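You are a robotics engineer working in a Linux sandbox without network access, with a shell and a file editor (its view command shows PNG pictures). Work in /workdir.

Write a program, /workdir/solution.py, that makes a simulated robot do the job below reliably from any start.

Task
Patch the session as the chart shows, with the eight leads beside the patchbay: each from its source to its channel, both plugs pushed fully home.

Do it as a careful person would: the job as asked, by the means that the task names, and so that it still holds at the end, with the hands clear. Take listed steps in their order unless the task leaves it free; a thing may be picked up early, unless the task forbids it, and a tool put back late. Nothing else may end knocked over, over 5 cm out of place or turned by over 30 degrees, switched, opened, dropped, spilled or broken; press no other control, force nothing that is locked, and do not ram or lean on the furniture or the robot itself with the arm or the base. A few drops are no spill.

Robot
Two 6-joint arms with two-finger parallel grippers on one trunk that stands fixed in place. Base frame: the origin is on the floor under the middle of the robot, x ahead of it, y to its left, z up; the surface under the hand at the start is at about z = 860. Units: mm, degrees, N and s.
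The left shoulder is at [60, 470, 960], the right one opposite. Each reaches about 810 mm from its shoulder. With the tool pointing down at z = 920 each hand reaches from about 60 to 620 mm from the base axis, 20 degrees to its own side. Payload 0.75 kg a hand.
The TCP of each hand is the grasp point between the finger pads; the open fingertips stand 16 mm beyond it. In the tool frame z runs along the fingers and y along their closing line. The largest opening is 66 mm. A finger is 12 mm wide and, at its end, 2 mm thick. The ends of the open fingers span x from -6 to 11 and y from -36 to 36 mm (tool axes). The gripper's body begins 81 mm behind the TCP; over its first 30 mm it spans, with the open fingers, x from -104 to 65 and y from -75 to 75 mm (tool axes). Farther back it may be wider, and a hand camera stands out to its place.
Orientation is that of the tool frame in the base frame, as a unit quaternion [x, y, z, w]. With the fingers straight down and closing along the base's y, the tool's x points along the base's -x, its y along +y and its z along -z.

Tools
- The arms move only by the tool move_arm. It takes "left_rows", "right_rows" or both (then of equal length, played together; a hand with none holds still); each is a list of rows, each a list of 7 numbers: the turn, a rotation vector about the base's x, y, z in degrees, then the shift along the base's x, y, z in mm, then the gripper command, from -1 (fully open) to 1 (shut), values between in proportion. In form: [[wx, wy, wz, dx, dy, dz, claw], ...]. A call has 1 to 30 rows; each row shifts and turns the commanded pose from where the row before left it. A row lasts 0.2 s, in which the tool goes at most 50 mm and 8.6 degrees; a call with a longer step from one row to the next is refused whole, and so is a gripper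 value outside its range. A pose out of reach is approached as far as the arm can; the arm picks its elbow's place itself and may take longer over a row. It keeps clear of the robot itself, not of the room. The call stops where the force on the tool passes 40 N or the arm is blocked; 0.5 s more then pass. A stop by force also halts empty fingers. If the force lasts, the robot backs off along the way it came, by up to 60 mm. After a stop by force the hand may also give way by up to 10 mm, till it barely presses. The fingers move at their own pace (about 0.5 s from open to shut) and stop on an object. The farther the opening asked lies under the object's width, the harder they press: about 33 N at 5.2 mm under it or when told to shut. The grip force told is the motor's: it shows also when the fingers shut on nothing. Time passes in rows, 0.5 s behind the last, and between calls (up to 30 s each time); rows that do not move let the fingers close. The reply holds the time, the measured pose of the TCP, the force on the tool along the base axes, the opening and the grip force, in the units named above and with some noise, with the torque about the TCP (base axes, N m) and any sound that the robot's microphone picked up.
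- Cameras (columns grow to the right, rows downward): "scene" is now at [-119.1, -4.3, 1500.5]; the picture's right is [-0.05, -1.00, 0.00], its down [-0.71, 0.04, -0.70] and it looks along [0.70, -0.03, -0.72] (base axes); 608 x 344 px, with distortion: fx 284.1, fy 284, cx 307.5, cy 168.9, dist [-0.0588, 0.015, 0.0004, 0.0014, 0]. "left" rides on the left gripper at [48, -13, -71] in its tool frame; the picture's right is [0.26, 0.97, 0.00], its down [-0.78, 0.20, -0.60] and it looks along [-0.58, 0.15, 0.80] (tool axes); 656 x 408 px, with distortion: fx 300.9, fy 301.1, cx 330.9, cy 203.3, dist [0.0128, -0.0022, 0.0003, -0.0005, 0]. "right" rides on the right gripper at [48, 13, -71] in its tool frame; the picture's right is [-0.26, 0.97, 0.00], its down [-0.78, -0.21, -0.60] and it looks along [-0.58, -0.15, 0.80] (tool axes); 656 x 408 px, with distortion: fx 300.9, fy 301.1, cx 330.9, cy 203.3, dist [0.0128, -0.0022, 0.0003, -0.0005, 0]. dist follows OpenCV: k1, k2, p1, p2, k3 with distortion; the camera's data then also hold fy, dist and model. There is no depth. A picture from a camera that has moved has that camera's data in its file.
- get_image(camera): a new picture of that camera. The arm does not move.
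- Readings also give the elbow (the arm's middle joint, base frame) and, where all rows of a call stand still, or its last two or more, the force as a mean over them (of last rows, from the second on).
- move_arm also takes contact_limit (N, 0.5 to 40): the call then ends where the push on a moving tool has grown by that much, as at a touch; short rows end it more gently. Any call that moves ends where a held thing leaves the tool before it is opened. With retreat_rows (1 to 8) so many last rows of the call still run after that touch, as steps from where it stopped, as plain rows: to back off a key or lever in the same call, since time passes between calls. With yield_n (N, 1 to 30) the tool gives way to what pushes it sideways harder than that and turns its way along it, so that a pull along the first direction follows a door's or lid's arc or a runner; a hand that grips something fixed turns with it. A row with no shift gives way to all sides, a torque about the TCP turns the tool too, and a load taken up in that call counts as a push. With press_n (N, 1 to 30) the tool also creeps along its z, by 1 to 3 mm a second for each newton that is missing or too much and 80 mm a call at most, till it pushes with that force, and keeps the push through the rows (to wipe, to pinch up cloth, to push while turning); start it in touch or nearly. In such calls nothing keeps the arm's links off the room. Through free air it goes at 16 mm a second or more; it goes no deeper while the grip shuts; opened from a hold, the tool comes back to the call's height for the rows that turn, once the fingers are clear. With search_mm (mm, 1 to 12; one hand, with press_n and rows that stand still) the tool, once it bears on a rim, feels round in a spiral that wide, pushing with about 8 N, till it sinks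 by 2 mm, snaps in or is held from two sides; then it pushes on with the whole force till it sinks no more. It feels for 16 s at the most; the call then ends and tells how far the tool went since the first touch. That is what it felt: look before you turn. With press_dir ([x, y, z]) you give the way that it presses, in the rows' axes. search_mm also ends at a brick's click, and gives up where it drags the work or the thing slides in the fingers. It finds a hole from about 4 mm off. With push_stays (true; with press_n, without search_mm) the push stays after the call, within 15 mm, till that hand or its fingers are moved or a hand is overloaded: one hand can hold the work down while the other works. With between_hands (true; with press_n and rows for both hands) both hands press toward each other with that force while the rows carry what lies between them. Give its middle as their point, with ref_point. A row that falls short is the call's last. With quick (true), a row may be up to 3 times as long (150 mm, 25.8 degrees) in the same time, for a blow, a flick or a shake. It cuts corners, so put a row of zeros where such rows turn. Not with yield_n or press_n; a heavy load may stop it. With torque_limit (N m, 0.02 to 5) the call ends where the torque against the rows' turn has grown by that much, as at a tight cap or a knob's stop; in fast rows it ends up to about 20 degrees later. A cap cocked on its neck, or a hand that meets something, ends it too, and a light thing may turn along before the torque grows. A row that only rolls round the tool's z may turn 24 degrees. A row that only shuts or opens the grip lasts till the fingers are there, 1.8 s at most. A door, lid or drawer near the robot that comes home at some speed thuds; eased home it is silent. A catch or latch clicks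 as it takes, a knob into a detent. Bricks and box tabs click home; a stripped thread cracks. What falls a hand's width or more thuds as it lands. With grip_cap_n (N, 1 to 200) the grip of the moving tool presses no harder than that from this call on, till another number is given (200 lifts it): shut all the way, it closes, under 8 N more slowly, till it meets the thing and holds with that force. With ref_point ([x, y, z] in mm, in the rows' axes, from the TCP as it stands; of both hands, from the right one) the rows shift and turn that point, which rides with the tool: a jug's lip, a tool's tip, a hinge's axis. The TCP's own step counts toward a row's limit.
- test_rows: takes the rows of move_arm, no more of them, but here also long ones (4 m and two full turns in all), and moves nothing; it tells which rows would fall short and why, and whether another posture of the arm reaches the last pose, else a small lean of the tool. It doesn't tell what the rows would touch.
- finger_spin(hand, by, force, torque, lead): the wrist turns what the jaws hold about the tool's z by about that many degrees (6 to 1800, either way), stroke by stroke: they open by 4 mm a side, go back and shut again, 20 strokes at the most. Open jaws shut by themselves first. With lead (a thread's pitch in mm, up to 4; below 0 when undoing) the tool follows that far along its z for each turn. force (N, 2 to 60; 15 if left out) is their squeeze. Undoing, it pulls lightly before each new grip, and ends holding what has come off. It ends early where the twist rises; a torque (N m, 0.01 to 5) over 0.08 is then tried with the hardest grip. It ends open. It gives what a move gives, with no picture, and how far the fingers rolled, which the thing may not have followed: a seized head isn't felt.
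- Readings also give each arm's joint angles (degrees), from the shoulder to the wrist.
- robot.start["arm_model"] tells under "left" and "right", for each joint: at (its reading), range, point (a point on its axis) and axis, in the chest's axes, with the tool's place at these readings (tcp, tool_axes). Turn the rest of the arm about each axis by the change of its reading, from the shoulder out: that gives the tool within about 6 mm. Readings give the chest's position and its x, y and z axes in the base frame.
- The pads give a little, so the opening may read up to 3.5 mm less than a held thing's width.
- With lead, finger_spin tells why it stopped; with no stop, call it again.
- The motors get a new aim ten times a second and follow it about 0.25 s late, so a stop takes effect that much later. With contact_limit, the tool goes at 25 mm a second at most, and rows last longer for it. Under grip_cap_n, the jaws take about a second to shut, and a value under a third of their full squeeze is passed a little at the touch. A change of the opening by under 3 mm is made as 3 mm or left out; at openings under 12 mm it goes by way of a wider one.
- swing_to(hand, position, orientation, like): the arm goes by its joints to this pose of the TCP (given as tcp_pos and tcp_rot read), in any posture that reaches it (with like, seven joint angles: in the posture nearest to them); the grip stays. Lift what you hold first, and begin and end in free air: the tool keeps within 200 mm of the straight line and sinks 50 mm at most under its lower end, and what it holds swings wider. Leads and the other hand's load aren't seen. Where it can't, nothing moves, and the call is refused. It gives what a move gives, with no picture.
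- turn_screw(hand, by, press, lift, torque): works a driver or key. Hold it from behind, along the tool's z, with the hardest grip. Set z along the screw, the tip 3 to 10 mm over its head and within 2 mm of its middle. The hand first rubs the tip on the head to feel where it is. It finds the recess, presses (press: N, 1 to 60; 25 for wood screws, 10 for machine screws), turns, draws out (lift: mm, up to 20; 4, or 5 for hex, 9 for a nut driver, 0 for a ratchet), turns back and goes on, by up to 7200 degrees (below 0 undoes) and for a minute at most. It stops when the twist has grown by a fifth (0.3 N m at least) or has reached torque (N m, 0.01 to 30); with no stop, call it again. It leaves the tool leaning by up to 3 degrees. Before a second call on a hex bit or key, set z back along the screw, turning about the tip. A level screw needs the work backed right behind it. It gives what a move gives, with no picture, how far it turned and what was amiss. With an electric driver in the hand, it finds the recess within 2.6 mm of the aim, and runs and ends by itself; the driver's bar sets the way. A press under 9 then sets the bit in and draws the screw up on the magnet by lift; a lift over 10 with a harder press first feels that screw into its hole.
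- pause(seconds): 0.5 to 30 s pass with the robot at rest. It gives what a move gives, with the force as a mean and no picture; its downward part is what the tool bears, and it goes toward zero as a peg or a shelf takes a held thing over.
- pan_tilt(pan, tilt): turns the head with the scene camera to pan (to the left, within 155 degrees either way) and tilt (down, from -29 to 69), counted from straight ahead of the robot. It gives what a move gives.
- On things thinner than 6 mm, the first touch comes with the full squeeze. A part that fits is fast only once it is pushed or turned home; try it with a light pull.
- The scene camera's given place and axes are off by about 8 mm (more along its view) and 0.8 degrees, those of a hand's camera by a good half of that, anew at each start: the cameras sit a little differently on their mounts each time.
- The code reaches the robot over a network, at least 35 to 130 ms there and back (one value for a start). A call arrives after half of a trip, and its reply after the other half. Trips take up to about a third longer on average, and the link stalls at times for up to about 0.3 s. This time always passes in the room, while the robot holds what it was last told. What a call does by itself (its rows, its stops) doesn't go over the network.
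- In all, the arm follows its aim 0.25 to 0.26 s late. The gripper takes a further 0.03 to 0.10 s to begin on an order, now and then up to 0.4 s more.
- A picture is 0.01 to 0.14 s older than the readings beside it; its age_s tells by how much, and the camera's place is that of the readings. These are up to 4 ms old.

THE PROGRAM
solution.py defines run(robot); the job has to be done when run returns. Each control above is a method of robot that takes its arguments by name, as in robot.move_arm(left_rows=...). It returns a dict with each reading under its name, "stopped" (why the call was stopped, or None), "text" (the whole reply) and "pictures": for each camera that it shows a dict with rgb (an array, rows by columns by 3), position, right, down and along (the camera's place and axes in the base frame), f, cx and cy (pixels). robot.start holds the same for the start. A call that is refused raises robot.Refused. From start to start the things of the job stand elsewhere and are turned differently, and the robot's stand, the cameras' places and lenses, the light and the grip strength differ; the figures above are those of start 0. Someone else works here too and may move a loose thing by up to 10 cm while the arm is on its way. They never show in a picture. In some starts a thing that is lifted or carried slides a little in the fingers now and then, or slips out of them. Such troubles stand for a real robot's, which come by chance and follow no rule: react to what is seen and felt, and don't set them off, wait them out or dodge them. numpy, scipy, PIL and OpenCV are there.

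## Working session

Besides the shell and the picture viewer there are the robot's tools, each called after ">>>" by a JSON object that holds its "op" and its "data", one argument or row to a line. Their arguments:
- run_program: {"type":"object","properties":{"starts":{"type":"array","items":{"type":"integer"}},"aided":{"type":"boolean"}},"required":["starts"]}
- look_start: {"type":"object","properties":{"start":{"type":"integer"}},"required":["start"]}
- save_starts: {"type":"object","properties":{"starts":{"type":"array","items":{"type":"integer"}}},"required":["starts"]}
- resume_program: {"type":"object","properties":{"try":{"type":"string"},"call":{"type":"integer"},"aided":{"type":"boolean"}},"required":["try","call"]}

Start 0 reads:
clock: 0.0
left_tcp_pos: [266.1, 116.2, 1088.7]
left_tcp_rot: [0.002, 1.0, 0.009, -0.004]
left_contact_force: [-0.3, 0.5, -0.3]
left_torque: [0.0, 0.02, -0.01]
left_finger_gap: 65.9
left_grip_force: 0.1
left_joint angles: [59.8, 11.3, 0.0, 70.0, 0.0, 100.0, 59.5]
left_elbow: [119.0, 369.0, 1243.2]
right_tcp_pos: [278.5, -76.3, 1088.3]
right_tcp_rot: [-0.002, 1.0, -0.009, -0.005]
right_contact_force: [0.1, 0.3, 0.2]
right_torque: [-0.03, 0.01, -0.02]
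right_finger_gap: 65.9
right_grip_force: 0.2
right_joint angles: [61.0, 20.9, 0.0, 55.8, 0.0, 104.5, 60.7]
right_elbow: [138.8, -327.9, 1219.1]
chest position: [-0.0, -0.0, 959.8]
chest axes: [[1.0, 0.0, 0.0], [0.0, 1.0, 0.0], [0.0, 0.0, 1.0]]
head pan, tilt: [-2.8, 45.7]
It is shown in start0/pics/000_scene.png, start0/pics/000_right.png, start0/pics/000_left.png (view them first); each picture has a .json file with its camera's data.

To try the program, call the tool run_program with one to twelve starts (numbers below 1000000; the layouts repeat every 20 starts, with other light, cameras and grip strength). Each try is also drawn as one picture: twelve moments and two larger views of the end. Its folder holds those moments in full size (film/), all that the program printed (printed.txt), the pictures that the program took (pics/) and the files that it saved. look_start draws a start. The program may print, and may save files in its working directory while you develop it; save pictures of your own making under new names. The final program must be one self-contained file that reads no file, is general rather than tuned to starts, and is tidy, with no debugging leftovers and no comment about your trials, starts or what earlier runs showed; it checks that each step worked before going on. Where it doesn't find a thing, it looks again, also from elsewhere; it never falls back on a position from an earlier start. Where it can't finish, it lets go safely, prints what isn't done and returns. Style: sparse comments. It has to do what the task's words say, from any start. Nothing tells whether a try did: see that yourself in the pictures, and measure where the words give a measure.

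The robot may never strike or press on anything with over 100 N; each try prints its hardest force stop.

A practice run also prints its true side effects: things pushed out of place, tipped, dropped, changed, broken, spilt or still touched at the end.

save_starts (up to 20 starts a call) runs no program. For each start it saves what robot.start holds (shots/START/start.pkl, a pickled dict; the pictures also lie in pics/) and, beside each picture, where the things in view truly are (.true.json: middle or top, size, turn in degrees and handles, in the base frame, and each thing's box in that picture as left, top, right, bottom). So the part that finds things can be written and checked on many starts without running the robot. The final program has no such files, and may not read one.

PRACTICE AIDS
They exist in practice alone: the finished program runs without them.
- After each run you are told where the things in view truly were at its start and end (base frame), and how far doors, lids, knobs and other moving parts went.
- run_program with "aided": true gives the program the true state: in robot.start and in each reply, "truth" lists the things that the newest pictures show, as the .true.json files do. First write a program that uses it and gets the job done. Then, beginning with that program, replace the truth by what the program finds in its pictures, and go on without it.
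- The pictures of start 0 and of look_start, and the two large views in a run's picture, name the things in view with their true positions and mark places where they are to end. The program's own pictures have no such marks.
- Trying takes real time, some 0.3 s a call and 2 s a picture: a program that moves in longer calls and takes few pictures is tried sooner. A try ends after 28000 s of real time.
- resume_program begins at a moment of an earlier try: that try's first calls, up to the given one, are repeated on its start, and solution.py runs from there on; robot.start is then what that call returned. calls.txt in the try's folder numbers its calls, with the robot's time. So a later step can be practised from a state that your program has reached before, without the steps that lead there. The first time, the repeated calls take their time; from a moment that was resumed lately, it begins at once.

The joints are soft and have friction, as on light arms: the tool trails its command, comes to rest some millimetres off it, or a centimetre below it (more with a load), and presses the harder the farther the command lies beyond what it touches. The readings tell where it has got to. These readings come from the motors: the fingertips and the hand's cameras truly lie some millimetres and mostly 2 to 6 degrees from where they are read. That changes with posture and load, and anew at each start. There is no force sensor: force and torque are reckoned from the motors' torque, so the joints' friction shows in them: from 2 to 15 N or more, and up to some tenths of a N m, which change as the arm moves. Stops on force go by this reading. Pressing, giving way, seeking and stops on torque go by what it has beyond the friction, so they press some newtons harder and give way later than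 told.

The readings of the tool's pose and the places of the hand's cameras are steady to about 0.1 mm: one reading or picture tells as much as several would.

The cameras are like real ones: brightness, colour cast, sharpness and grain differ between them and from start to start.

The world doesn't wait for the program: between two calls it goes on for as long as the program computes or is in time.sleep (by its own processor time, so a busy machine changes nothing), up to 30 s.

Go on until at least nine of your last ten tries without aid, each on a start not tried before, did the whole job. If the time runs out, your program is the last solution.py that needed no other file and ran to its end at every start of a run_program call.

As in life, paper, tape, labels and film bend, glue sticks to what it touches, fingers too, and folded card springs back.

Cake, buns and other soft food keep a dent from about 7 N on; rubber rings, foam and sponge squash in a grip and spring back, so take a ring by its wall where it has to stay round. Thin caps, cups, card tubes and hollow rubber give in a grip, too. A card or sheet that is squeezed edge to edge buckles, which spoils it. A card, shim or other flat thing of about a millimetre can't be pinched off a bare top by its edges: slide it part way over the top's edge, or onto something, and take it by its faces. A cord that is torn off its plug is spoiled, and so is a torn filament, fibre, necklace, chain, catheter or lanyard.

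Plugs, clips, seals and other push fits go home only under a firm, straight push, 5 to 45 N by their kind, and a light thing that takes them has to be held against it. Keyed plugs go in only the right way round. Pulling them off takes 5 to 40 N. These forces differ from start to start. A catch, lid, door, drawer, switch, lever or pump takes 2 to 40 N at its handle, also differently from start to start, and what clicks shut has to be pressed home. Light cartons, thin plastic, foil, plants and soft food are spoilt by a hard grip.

```bash
cd /workdir; ls -laR . | head -50; nproc; free -g; python3 -c "import cv2, scipy, numpy; print(cv2.__version__, scipy.__version__, numpy.__version__)"; for f in start0/pics/*.json; do echo $f; cat $f; echo; done
```

```text
.:
total 16
drwxr-xr-x  4 agent agent 4096 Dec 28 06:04 .
drwxr-xr-x 22 root  root  4096 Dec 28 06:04 ..
drwxr-xr-x  2 agent agent 4096 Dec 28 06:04 pics
drwxr-xr-x  3 agent agent 4096 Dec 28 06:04 start0

./pics:
total 8
drwxr-xr-x 2 agent agent 4096 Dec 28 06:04 .
drwxr-xr-x 4 agent agent 4096 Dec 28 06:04 ..

./start0:
total 12
drwxr-xr-x 3 agent agent 4096 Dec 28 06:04 .
drwxr-xr-x 4 agent agent 4096 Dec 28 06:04 ..
drwxr-xr-x 2 agent agent 4096 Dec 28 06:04 pics

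./start0/pics:
total 1132
drwxr-xr-x 2 agent agent   4096 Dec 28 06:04 .
drwxr-xr-x 3 agent agent   4096 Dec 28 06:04 ..
-rw-r--r-- 1 agent agent    275 Jan  1  1970 000_left.json
-rw-r--r-- 1 agent agent 389244 Jan  1  1970 000_left.png
-rw-r--r-- 1 agent agent    275 Jan  1  1970 000_right.json
-rw-r--r-- 1 agent agent 402828 Jan  1  1970 000_right.png
-rw-r--r-- 1 agent agent    273 Jan  1  1970 000_scene.json
-rw-r--r-- 1 agent agent 337286 Jan  1  1970 000_scene.png
2
               total        used        free      shared  buff/cache   available
Mem:               3           0           3           0           0           3
Swap:              0           0           0
4.12.0 1.16.1 2.3.5
start0/pics/000_left.json
{"position": [217.6, 101.7, 1159.6], "right": [-0.2515, 0.9677, 0.0204], "down": [0.7819, 0.1907, 0.5935], "along": [0.5705, 0.1652, -0.8045], "f": 300.9, "cx": 330.9, "cy": 203.3, "fy": 301.1, "dist": [0.0128, -0.0022, 0.0003, -0.0005, 0], "model": "radial", "age_s": 0.038}
start0/pics/000_right.json
{"position": [231.5, -61.6, 1159.3], "right": [0.2533, 0.9672, -0.0193], "down": [0.7819, -0.1928, 0.5929], "along": [0.5697, -0.1653, -0.805], "f": 300.9, "cx": 330.9, "cy": 203.3, "fy": 301.1, "dist": [0.0128, -0.0022, 0.0003, -0.0005, 0], "model": "radial", "age_s": 0.03}
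start0/pics/000_scene.json
{"position": [-119.1, -4.3, 1500.5], "right": [-0.0489, -0.9988, 0.0], "down": [-0.7147, 0.035, -0.6986], "along": [0.6977, -0.0342, -0.7156], "f": 284.1, "cx": 307.5, "cy": 168.9, "fy": 284.0, "dist": [-0.0588, 0.015, 0.0004, 0.0014, 0], "model": "radial", "age_s": 0.033}
```

View /workdir/start0/pics/000_scene.png

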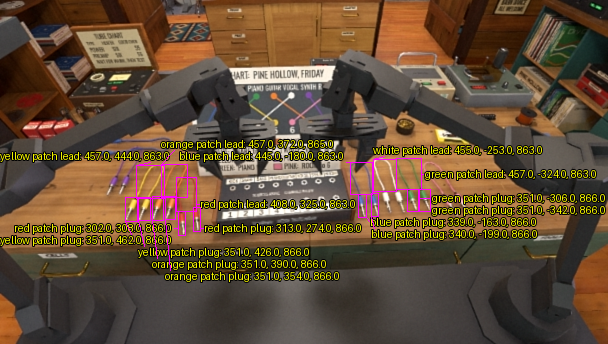

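View /workdir/start0/pics/000_right.png

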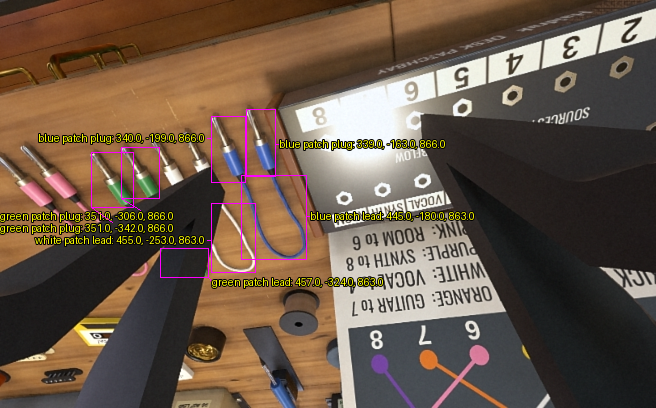

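View /workdir/start0/pics/000_left.png

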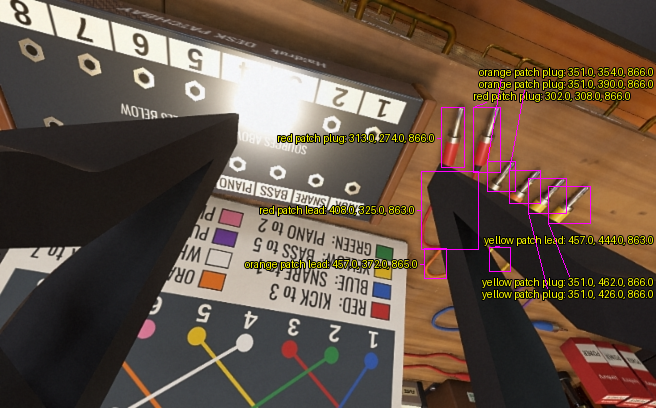

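>>> {"op": "save_starts", "data": {
  "starts": [0,1,2,3,4,5,6,7,8,9,10,11,12,13,14,15,16,17,18,19]
}}

```text
shots/0: start.pkl, pics/000_scene.true.json, pics/000_right.true.json, pics/000_left.true.json
shots/1: start.pkl, pics/000_scene.true.json, pics/000_right.true.json, pics/000_left.true.json
shots/2: start.pkl, pics/000_scene.true.json, pics/000_right.true.json, pics/000_left.true.json
shots/3: start.pkl, pics/000_scene.true.json, pics/000_right.true.json, pics/000_left.true.json
shots/4: start.pkl, pics/000_scene.true.json, pics/000_right.true.json, pics/000_left.true.json
shots/5: start.pkl, pics/000_scene.true.json, pics/000_right.true.json, pics/000_left.true.json
shots/6: start.pkl, pics/000_scene.true.json, pics/000_right.true.json, pics/000_left.true.json
shots/7: start.pkl, pics/000_scene.true.json, pics/000_right.true.json, pics/000_left.true.json
shots/8: start.pkl, pics/000_scene.true.json, pics/000_right.true.json, pics/000_left.true.json
shots/9: start.pkl, pics/000_scene.true.json, pics/000_right.true.json, pics/000_left.true.json
shots/10: start.pkl, pics/000_scene.true.json, pics/000_right.true.json, pics/000_left.true.json
shots/11: start.pkl, pics/000_scene.true.json, pics/000_right.true.json, pics/000_left.true.json
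shots/12: start.pkl, pics/000_scene.true.json, pics/000_right.true.json, pics/000_left.true.json
shots/13: start.pkl, pics/000_scene.true.json, pics/000_right.true.json, pics/000_left.true.json
shots/14: start.pkl, pics/000_scene.true.json, pics/000_right.true.json, pics/000_left.true.json
shots/15: start.pkl, pics/000_scene.true.json, pics/000_right.true.json, pics/000_left.true.json
shots/16: start.pkl, pics/000_scene.true.json, pics/000_right.true.json, pics/000_left.true.json
shots/17: start.pkl, pics/000_scene.true.json, pics/000_right.true.json, pics/000_left.true.json
shots/18: start.pkl, pics/000_scene.true.json, pics/000_right.true.json, pics/000_left.true.json
shots/19: start.pkl, pics/000_scene.true.json, pics/000_right.true.json, pics/000_left.true.json
```

>>> {"op": "look_start", "data": {
  "start": 1
}}

```text
clock: 0.0
left_tcp_pos: [285.2, 49.8, 1087.9]
left_tcp_rot: [0.003, 1.0, 0.01, -0.006]
left_contact_force: [-0.1, 0.3, 0.1]
left_torque: [-0.05, -0.01, -0.02]
left_finger_gap: 65.9
left_grip_force: 0.1
left_joint angles: [61.8, 28.6, 0.0, 43.4, 0.1, 109.3, 61.5]
left_elbow: [153.1, 297.1, 1194.9]
right_tcp_pos: [332.7, -253.1, 1089.7]
right_tcp_rot: [-0.002, 1.0, -0.006, -0.007]
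right_contact_force: [0.5, 0.1, -0.1]
right_torque: [0.0, 0.05, -0.03]
right_finger_gap: 65.9
right_grip_force: 0.0
right_joint angles: [38.5, -1.2, 0.0, 85.7, 0.0, 96.5, 38.2]
right_elbow: [101.8, -437.2, 1261.1]
chest position: [-0.2, 0.0, 960.0]
chest axes: [[1.0, 0.0, 0.0], [0.0, 1.0, 0.0], [0.0, 0.0, 1.0]]
head pan, tilt: [-0.9, 42.6]
pictures: runs/002_start1/pics/000_scene.png, runs/002_start1/pics/000_right.png, runs/002_start1/pics/000_left.png
```

```bash
cd /workdir; ls shots/0 shots/0/pics; cat shots/0/pics/000_scene.true.json; echo; python3 -c "
import pickle
d=pickle.load(open('shots/0/start.pkl','rb'))
for k,v in d.items():
    if k=='pictures':
        for c,p in v.items(): print(c,{a:(b.shape if hasattr(b,'shape') else b) for a,b in p.items()})
    else: print(k,repr(v))
"
```

```text
shots/0:
pics
start.pkl

shots/0/pics:
000_left.json
000_left.png
000_left.true.json
000_right.json
000_right.png
000_right.true.json
000_scene.json
000_scene.png
000_scene.true.json
{"time_s": 0.0, "things": [{"name": "red patch lead", "centre": [408.0, 325.0, 863.0], "corners": [[336.0, 320.0, 866.0], [347.0, 285.0, 866.0], [464.0, 327.0, 862.0], [455.0, 356.0, 862.0]], "top_z": 867.0, "box": [176, 177, 196, 211]}, {"name": "red patch plug", "centre": [302.0, 308.0, 866.0], "size": [14.0, 14.0, 72.0], "yaw": 110.0, "tilt": 90, "foot_top_z": [857.0, 876.0], "box": [178, 211, 185, 235]}, {"name": "red patch plug", "centre": [313.0, 274.0, 866.0], "size": [14.0, 14.0, 72.0], "yaw": 109.0, "tilt": 90, "foot_top_z": [857.0, 876.0], "box": [193, 207, 200, 231]}, {"name": "blue patch lead", "centre": [445.0, -180.0, 863.0], "corners": [[375.0, -163.0, 866.0], [376.0, -199.0, 866.0], [500.0, -192.0, 862.0], [499.0, -162.0, 862.0]], "top_z": 867.0, "box": [350, 162, 372, 194]},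 {"name": "blue patch plug", "centre": [339.0, -163.0, 866.0], "size": [14.0, 14.0, 72.0], "yaw": 91.0, "tilt": 90, "foot_top_z": [857.0, 876.0], "box": [358, 194, 366, 217]}, {"name": "blue patch plug", "centre": [340.0, -199.0, 866.0], "size": [14.0, 14.0, 72.0], "yaw": 91.0, "tilt": 90, "foot_top_z": [857.0, 876.0], "box": [371, 193, 378, 216]}, {"name": "yellow patch lead", "centre": [457.0, 444.0, 863.0], "corners": [[387.0, 462.0, 866.0], [387.0, 426.0, 866.0], [515.0, 429.0, 862.0], [515.0, 459.0, 862.0]], "top_z": 867.0, "box": [136, 165, 164, 198]}, {"name": "yellow patch plug", "centre": [351.0, 462.0, 866.0], "size": [14.0, 14.0, 72.0], "yaw": 90.0, "tilt": 90, "foot_top_z": [857.0, 876.0], "box": [125, 197, 137, 221]}, {"name": "yellow patch plug", "centre": [351.0, 426.0, 866.0], "size": [14.0, 14.0, 72.0], "yaw": 90.0, "tilt": 90, "foot_top_z": [857.0, 876.0], "box": [138, 197, 150, 220]}, {"name": "green patch lead", "centre": [457.0, -324.0, 863.0], "corners": [[387.0, -306.0, 866.0], [387.0, -342.0, 866.0], [511.0, -342.0, 862.0], [515.0, -309.0, 862.0]], "top_z": 867.0, "box": [396, 158, 421, 189]}, {"name": "green patch plug", "centre": [351.0, -306.0, 866.0], "size": [14.0, 14.0, 72.0], "yaw": 90.0, "tilt": 90, "foot_top_z": [857.0, 876.0], "box": [407, 189, 418, 211]}, {"name": "green patch plug", "centre": [351.0, -342.0, 866.0], "size": [14.0, 14.0, 72.0], "yaw": 90.0, "tilt": 90, "foot_top_z": [857.0, 876.0], "box": [419, 189, 430, 211]}, {"name": "orange patch lead", "centre": [457.0, 372.0, 865.0], "corners": [[387.0, 390.0, 866.0], [387.0, 354.0, 866.0], [515.0, 357.0, 865.0], [515.0, 387.0, 862.0]], "top_z": 867.0, "box": [161, 164, 187, 197]}, {"name": "orange patch plug", "centre": [351.0, 390.0, 866.0], "size": [14.0, 14.0, 72.0], "yaw": 90.0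, "tilt": 90, "foot_top_z": [857.0, 876.0], "box": [152, 196, 163, 220]}, {"name": "orange patch plug", "centre": [351.0, 354.0, 866.0], "size": [14.0, 14.0, 72.0], "yaw": 90.0, "tilt": 90, "foot_top_z": [857.0, 876.0], "box": [165, 196, 175, 219]}, {"name": "white patch lead", "centre": [455.0, -253.0, 863.0], "corners": [[384.0, -235.0, 866.0], [385.0, -271.0, 866.0], [509.0, -270.0, 862.0], [513.0, -237.0, 862.0]], "top_z": 867.0, "box": [373, 159, 396, 191]}]}
stopped None
text 'clock: 0.0\nleft_tcp_pos: [266.1, 116.2, 1088.7]\nleft_tcp_rot: [0.002, 1.0, 0.009, -0.004]\nleft_contact_force: [-0.3, 0.5, -0.3]\nleft_torque: [0.0, 0.02, -0.01]\nleft_finger_gap: 65.9\nleft_grip_force: 0.1\nleft_joint angles: [59.8, 11.3, 0.0, 70.0, 0.0, 100.0, 59.5]\nleft_elbow: [119.0, 369.0, 1243.2]\nright_tcp_pos: [278.5, -76.3, 1088.3]\nright_tcp_rot: [-0.002, 1.0, -0.009, -0.005]\nright_contact_force: [0.1, 0.3, 0.2]\nright_torque: [-0.03, 0.01, -0.02]\nright_finger_gap: 65.9\nright_grip_force: 0.2\nright_joint angles: [61.0, 20.9, 0.0, 55.8, 0.0, 104.5, 60.7]\nright_elbow: [138.8, -327.9, 1219.1]\nchest position: [-0.0, -0.0, 959.8]\nchest axes: [[1.0, 0.0, 0.0], [0.0, 1.0, 0.0], [0.0, 0.0, 1.0]]\nhead pan, tilt: [-2.8, 45.7]'
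clock 0.0
left_tcp_pos [266.1, 116.2, 1088.7]
left_tcp_rot [0.002, 1.0, 0.009, -0.004]
left_contact_force [-0.3, 0.5, -0.3]
left_torque [0.0, 0.02, -0.01]
left_finger_gap 65.9
left_grip_force 0.1
left_joint angles [59.8, 11.3, 0.0, 70.0, 0.0, 100.0, 59.5]
left_elbow [119.0, 369.0, 1243.2]
right_tcp_pos [278.5, -76.3, 1088.3]
right_tcp_rot [-0.002, 1.0, -0.009, -0.005]
right_contact_force [0.1, 0.3, 0.2]
right_torque [-0.03, 0.01, -0.02]
right_finger_gap 65.9
right_grip_force 0.2
right_joint angles [61.0, 20.9, 0.0, 55.8, 0.0, 104.5, 60.7]
right_elbow [138.8, -327.9, 1219.1]
chest position [-0.0, -0.0, 959.8]
chest axes [[1.0, 0.0, 0.0], [0.0, 1.0, 0.0], [0.0, 0.0, 1.0]]
head pan, tilt [-2.8, 45.7]
scene {'position': (3,), 'right': (3,), 'down': (3,), 'along': (3,), 'f': 284.1, 'cx': 307.5, 'cy': 168.9, 'fy': 284.0, 'dist': (5,), 'model': 'radial', 'age_s': 0.033, 'rgb': (344, 608, 3)}
right {'position': (3,), 'right': (3,), 'down': (3,), 'along': (3,), 'f': 300.9, 'cx': 330.9, 'cy': 203.3, 'fy': 301.1, 'dist': (5,), 'model': 'radial', 'age_s': 0.03, 'rgb': (408, 656, 3)}
left {'position': (3,), 'right': (3,), 'down': (3,), 'along': (3,), 'f': 300.9, 'cx': 330.9, 'cy': 203.3, 'fy': 301.1, 'dist': (5,), 'model': 'radial', 'age_s': 0.038, 'rgb': (408, 656, 3)}
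arm_model {'left': {'at': [59.82, 11.25, 0.0, 69.96, -0.01, 99.97, 59.55], 'range': [[-175.0, 175.0], [-104.0, 70.0], [0.0, 0.0], [2.0, 178.0], [-175.0, 175.0], [-105.0, 126.0], [-175.0, 175.0]], 'point': [[60.0, 470.0, -48.0], [60.0, 470.0, 0.0], [60.0, 470.0, 0.0], [118.8, 368.9, 282.6], [218.2, 198.0, 313.2], [267.9, 112.6, 328.5], [266.8, 114.5, 223.7]], 'axis': [[0.0, 0.0, -1.0], [0.8644, 0.5028, 0.0], [0.0, 0.0, 0.0], [0.8644, 0.5028, 0.0], [-0.4968, 0.8543, -0.1528], [0.8644, 0.5028, 0.0002], [0.0102, -0.0179, 0.9998]], 'slides': [False, False, False, False, False, False, False], 'tcp': [265.9, 116.2, 128.7], 'tool_axes': [[-0.9999, 0.0038, 0.0095], [0.004, 0.9998, 0.0179], [-0.0094, 0.0179, -0.9998]]}, 'right': {'at': [60.96, 20.88, 0.0, 55.84, 0.03, 104.5, 60.73], 'range': [[-175.0, 175.0], [-104.0, 70.0], [0.0, 0.0], [2.0, 178.0], [-175.0, 175.0], [-105.0, 126.0], [-175.0, 175.0]], 'point': [[60.0, -470.0, -48.1], [60.0, -470.0, 0.0], [60.0, -470.0, 0.0], [138.9, -327.9, 259.1], [233.4, -157.7, 305.1], [280.6, -72.6, 328.0], [279.5, -74.5, 223.3]], 'axis': [[0.0, 0.0, 1.0], [-0.8743, 0.4854, 0.0], [0.0, 0.0, 0.0], [-0.8743, 0.4854, 0.0], [0.4724, 0.8509, 0.2298], [-0.8743, 0.4853, 0.0004], [-0.0107, -0.0183, -0.9998]], 'slides': [False, False, False, False, False, False, False], 'tcp': [278.6, -76.3, 128.3], 'tool_axes': [[-0.9999, -0.0031, 0.0099], [-0.0033, 0.9998, -0.0183], [-0.0099, -0.0183, -0.9998]]}}
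```

View /workdir/runs/002_start1/pics/000_scene.png

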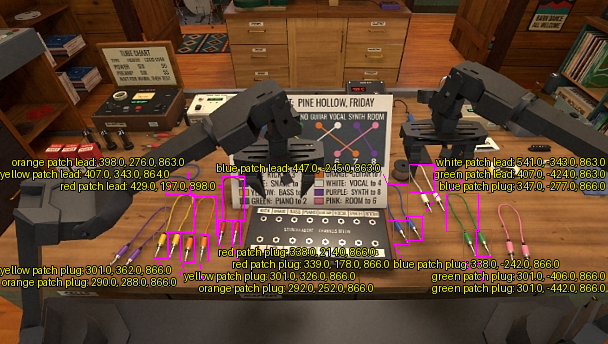

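```bash
cd /workdir; mkdir -p v; cat > mont.py <<'E'
import pickle, numpy as np, cv2, sys
ims=[]
for s in range(20):
    d=pickle.load(open(f'shots/{s}/start.pkl','rb'))
    im=d['pictures']['scene']['rgb']
    print(s, im.shape, d['pictures']['left']['rgb'].shape, d['pictures']['scene']['f'], d['pictures']['left']['f'], d['head pan, tilt'], d['left_tcp_pos'], d['right_tcp_pos'], d['pictures']['scene']['position'])
    im=cv2.resize(im,(912,516),interpolation=cv2.INTER_CUBIC)
    cv2.putText(im,str(s),(5,30),0,1,(255,255,0),2)
    ims.append(im)
for k in range(0,20,4):
    m=np.vstack([np.hstack(ims[k:k+2]),np.hstack(ims[k+2:k+4])])
    cv2.imwrite(f'v/m{k//4}.png',m[...,::-1])
E
python3 mont.py
```

```text
0 (344, 608, 3) (408, 656, 3) 284.1 300.9 [-2.8, 45.7] [266.1, 116.2, 1088.7] [278.5, -76.3, 1088.3] [-119.1   -4.3 1500.5]
1 (344, 608, 3) (408, 656, 3) 303.4 300.9 [-0.9, 42.6] [285.2, 49.8, 1087.9] [332.7, -253.1, 1089.7] [-1.1610e+02 -1.4000e+00  1.5054e+03]
2 (344, 608, 3) (408, 656, 3) 240.7 300.9 [6.4, 57.5] [269.9, 106.8, 1088.0] [276.1, -84.1, 1088.3] [-132.4    8.3 1483.6]
3 (344, 608, 3) (408, 656, 3) 245.2 300.9 [2.2, 57.7] [260.5, 127.0, 1089.1] [267.7, -109.8, 1088.6] [-131.7    2.8 1482.6]
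4 (344, 608, 3) (408, 656, 3) 255.4 300.9 [7.3, 50.4] [314.9, 161.9, 1088.6] [268.1, -108.9, 1088.6] [-124.4   10.6 1493.5]
5 (344, 608, 3) (408, 656, 3) 284.6 300.9 [-6.1, 39.8] [286.7, 39.7, 1087.1] [309.2, -282.8, 1142.8] [-114.3   -9.9 1510. ]
6 (344, 608, 3) (408, 656, 3) 230.0 300.9 [-16.8, 42.0] [299.9, 471.2, 1155.8] [303.6, -288.5, 1178.4] [-119.6  -26.5 1506.3]
7 (344, 608, 3) (408, 656, 3) 244.8 300.9 [-22.1, 52.3] [300.0, 469.1, 1153.6] [319.9, -384.7, 1159.3] [-131.8  -30.5 1490.7]
8 (344, 608, 3) (408, 656, 3) 229.8 300.9 [-8.1, 56.7] [266.4, 114.6, 1088.8] [315.7, -159.1, 1088.8] [-131.7  -10.7 1484.8]
9 (344, 608, 3) (408, 656, 3) 237.1 300.9 [-8.8, 43.3] [283.8, 53.0, 1087.7] [284.0, -211.9, 1122.3] [-117.9  -13.9 1504.2]
10 (344, 608, 3) (408, 656, 3) 242.9 300.9 [-10.7, 58.6] [273.4, 96.3, 1088.4] [300.4, -187.4, 1089.6] [-134.6  -13.7 1482.2]
11 (344, 608, 3) (408, 656, 3) 232.8 300.9 [1.9, 47.3] [264.9, 116.7, 1116.4] [273.1, -95.4, 1088.2] [-118.4    3.  1495.7]
12 (344, 608, 3) (408, 656, 3) 273.5 300.9 [-8.7, 54.6] [283.6, 55.6, 1087.7] [288.5, -205.0, 1123.0] [-129.3  -11.8 1487.5]
13 (344, 608, 3) (408, 656, 3) 236.9 300.9 [-6.3, 58.2] [299.8, 469.7, 1149.5] [318.5, -331.2, 1156.0] [-133.3   -8.2 1482.7]
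14 (344, 608, 3) (408, 656, 3) 258.3 300.9 [5.9, 60.3] [316.1, 160.6, 1088.9] [277.5, -78.2, 1088.0] [-135.8    7.4 1480.1]
15 (344, 608, 3) (408, 656, 3) 310.5 300.9 [-2.9, 54.3] [280.8, 70.1, 1088.4] [342.9, -239.4, 1089.1] [-128.1   -4.  1488. ]
16 (344, 608, 3) (408, 656, 3) 286.1 300.9 [6.1, 54.8] [271.5, 102.0, 1088.2] [268.0, -109.3, 1088.6] [-129.     8.3 1487.4]
17 (344, 608, 3) (408, 656, 3) 229.4 300.9 [-4.5, 52.0] [287.0, 38.8, 1087.7] [328.5, -259.6, 1090.2] [-125.8   -6.3 1491.2]
18 (344, 608, 3) (408, 656, 3) 266.5 300.9 [-7.5, 59.6] [300.4, 469.2, 1156.0] [288.0, -372.0, 1186.6] [-135.2   -9.4 1481. ]
19 (344, 608, 3) (408, 656, 3) 275.1 300.9 [-13.7, 56.1] [286.6, 38.8, 1087.6] [305.5, -286.4, 1126.3] [-132.3  -18.2 1485.6]
```

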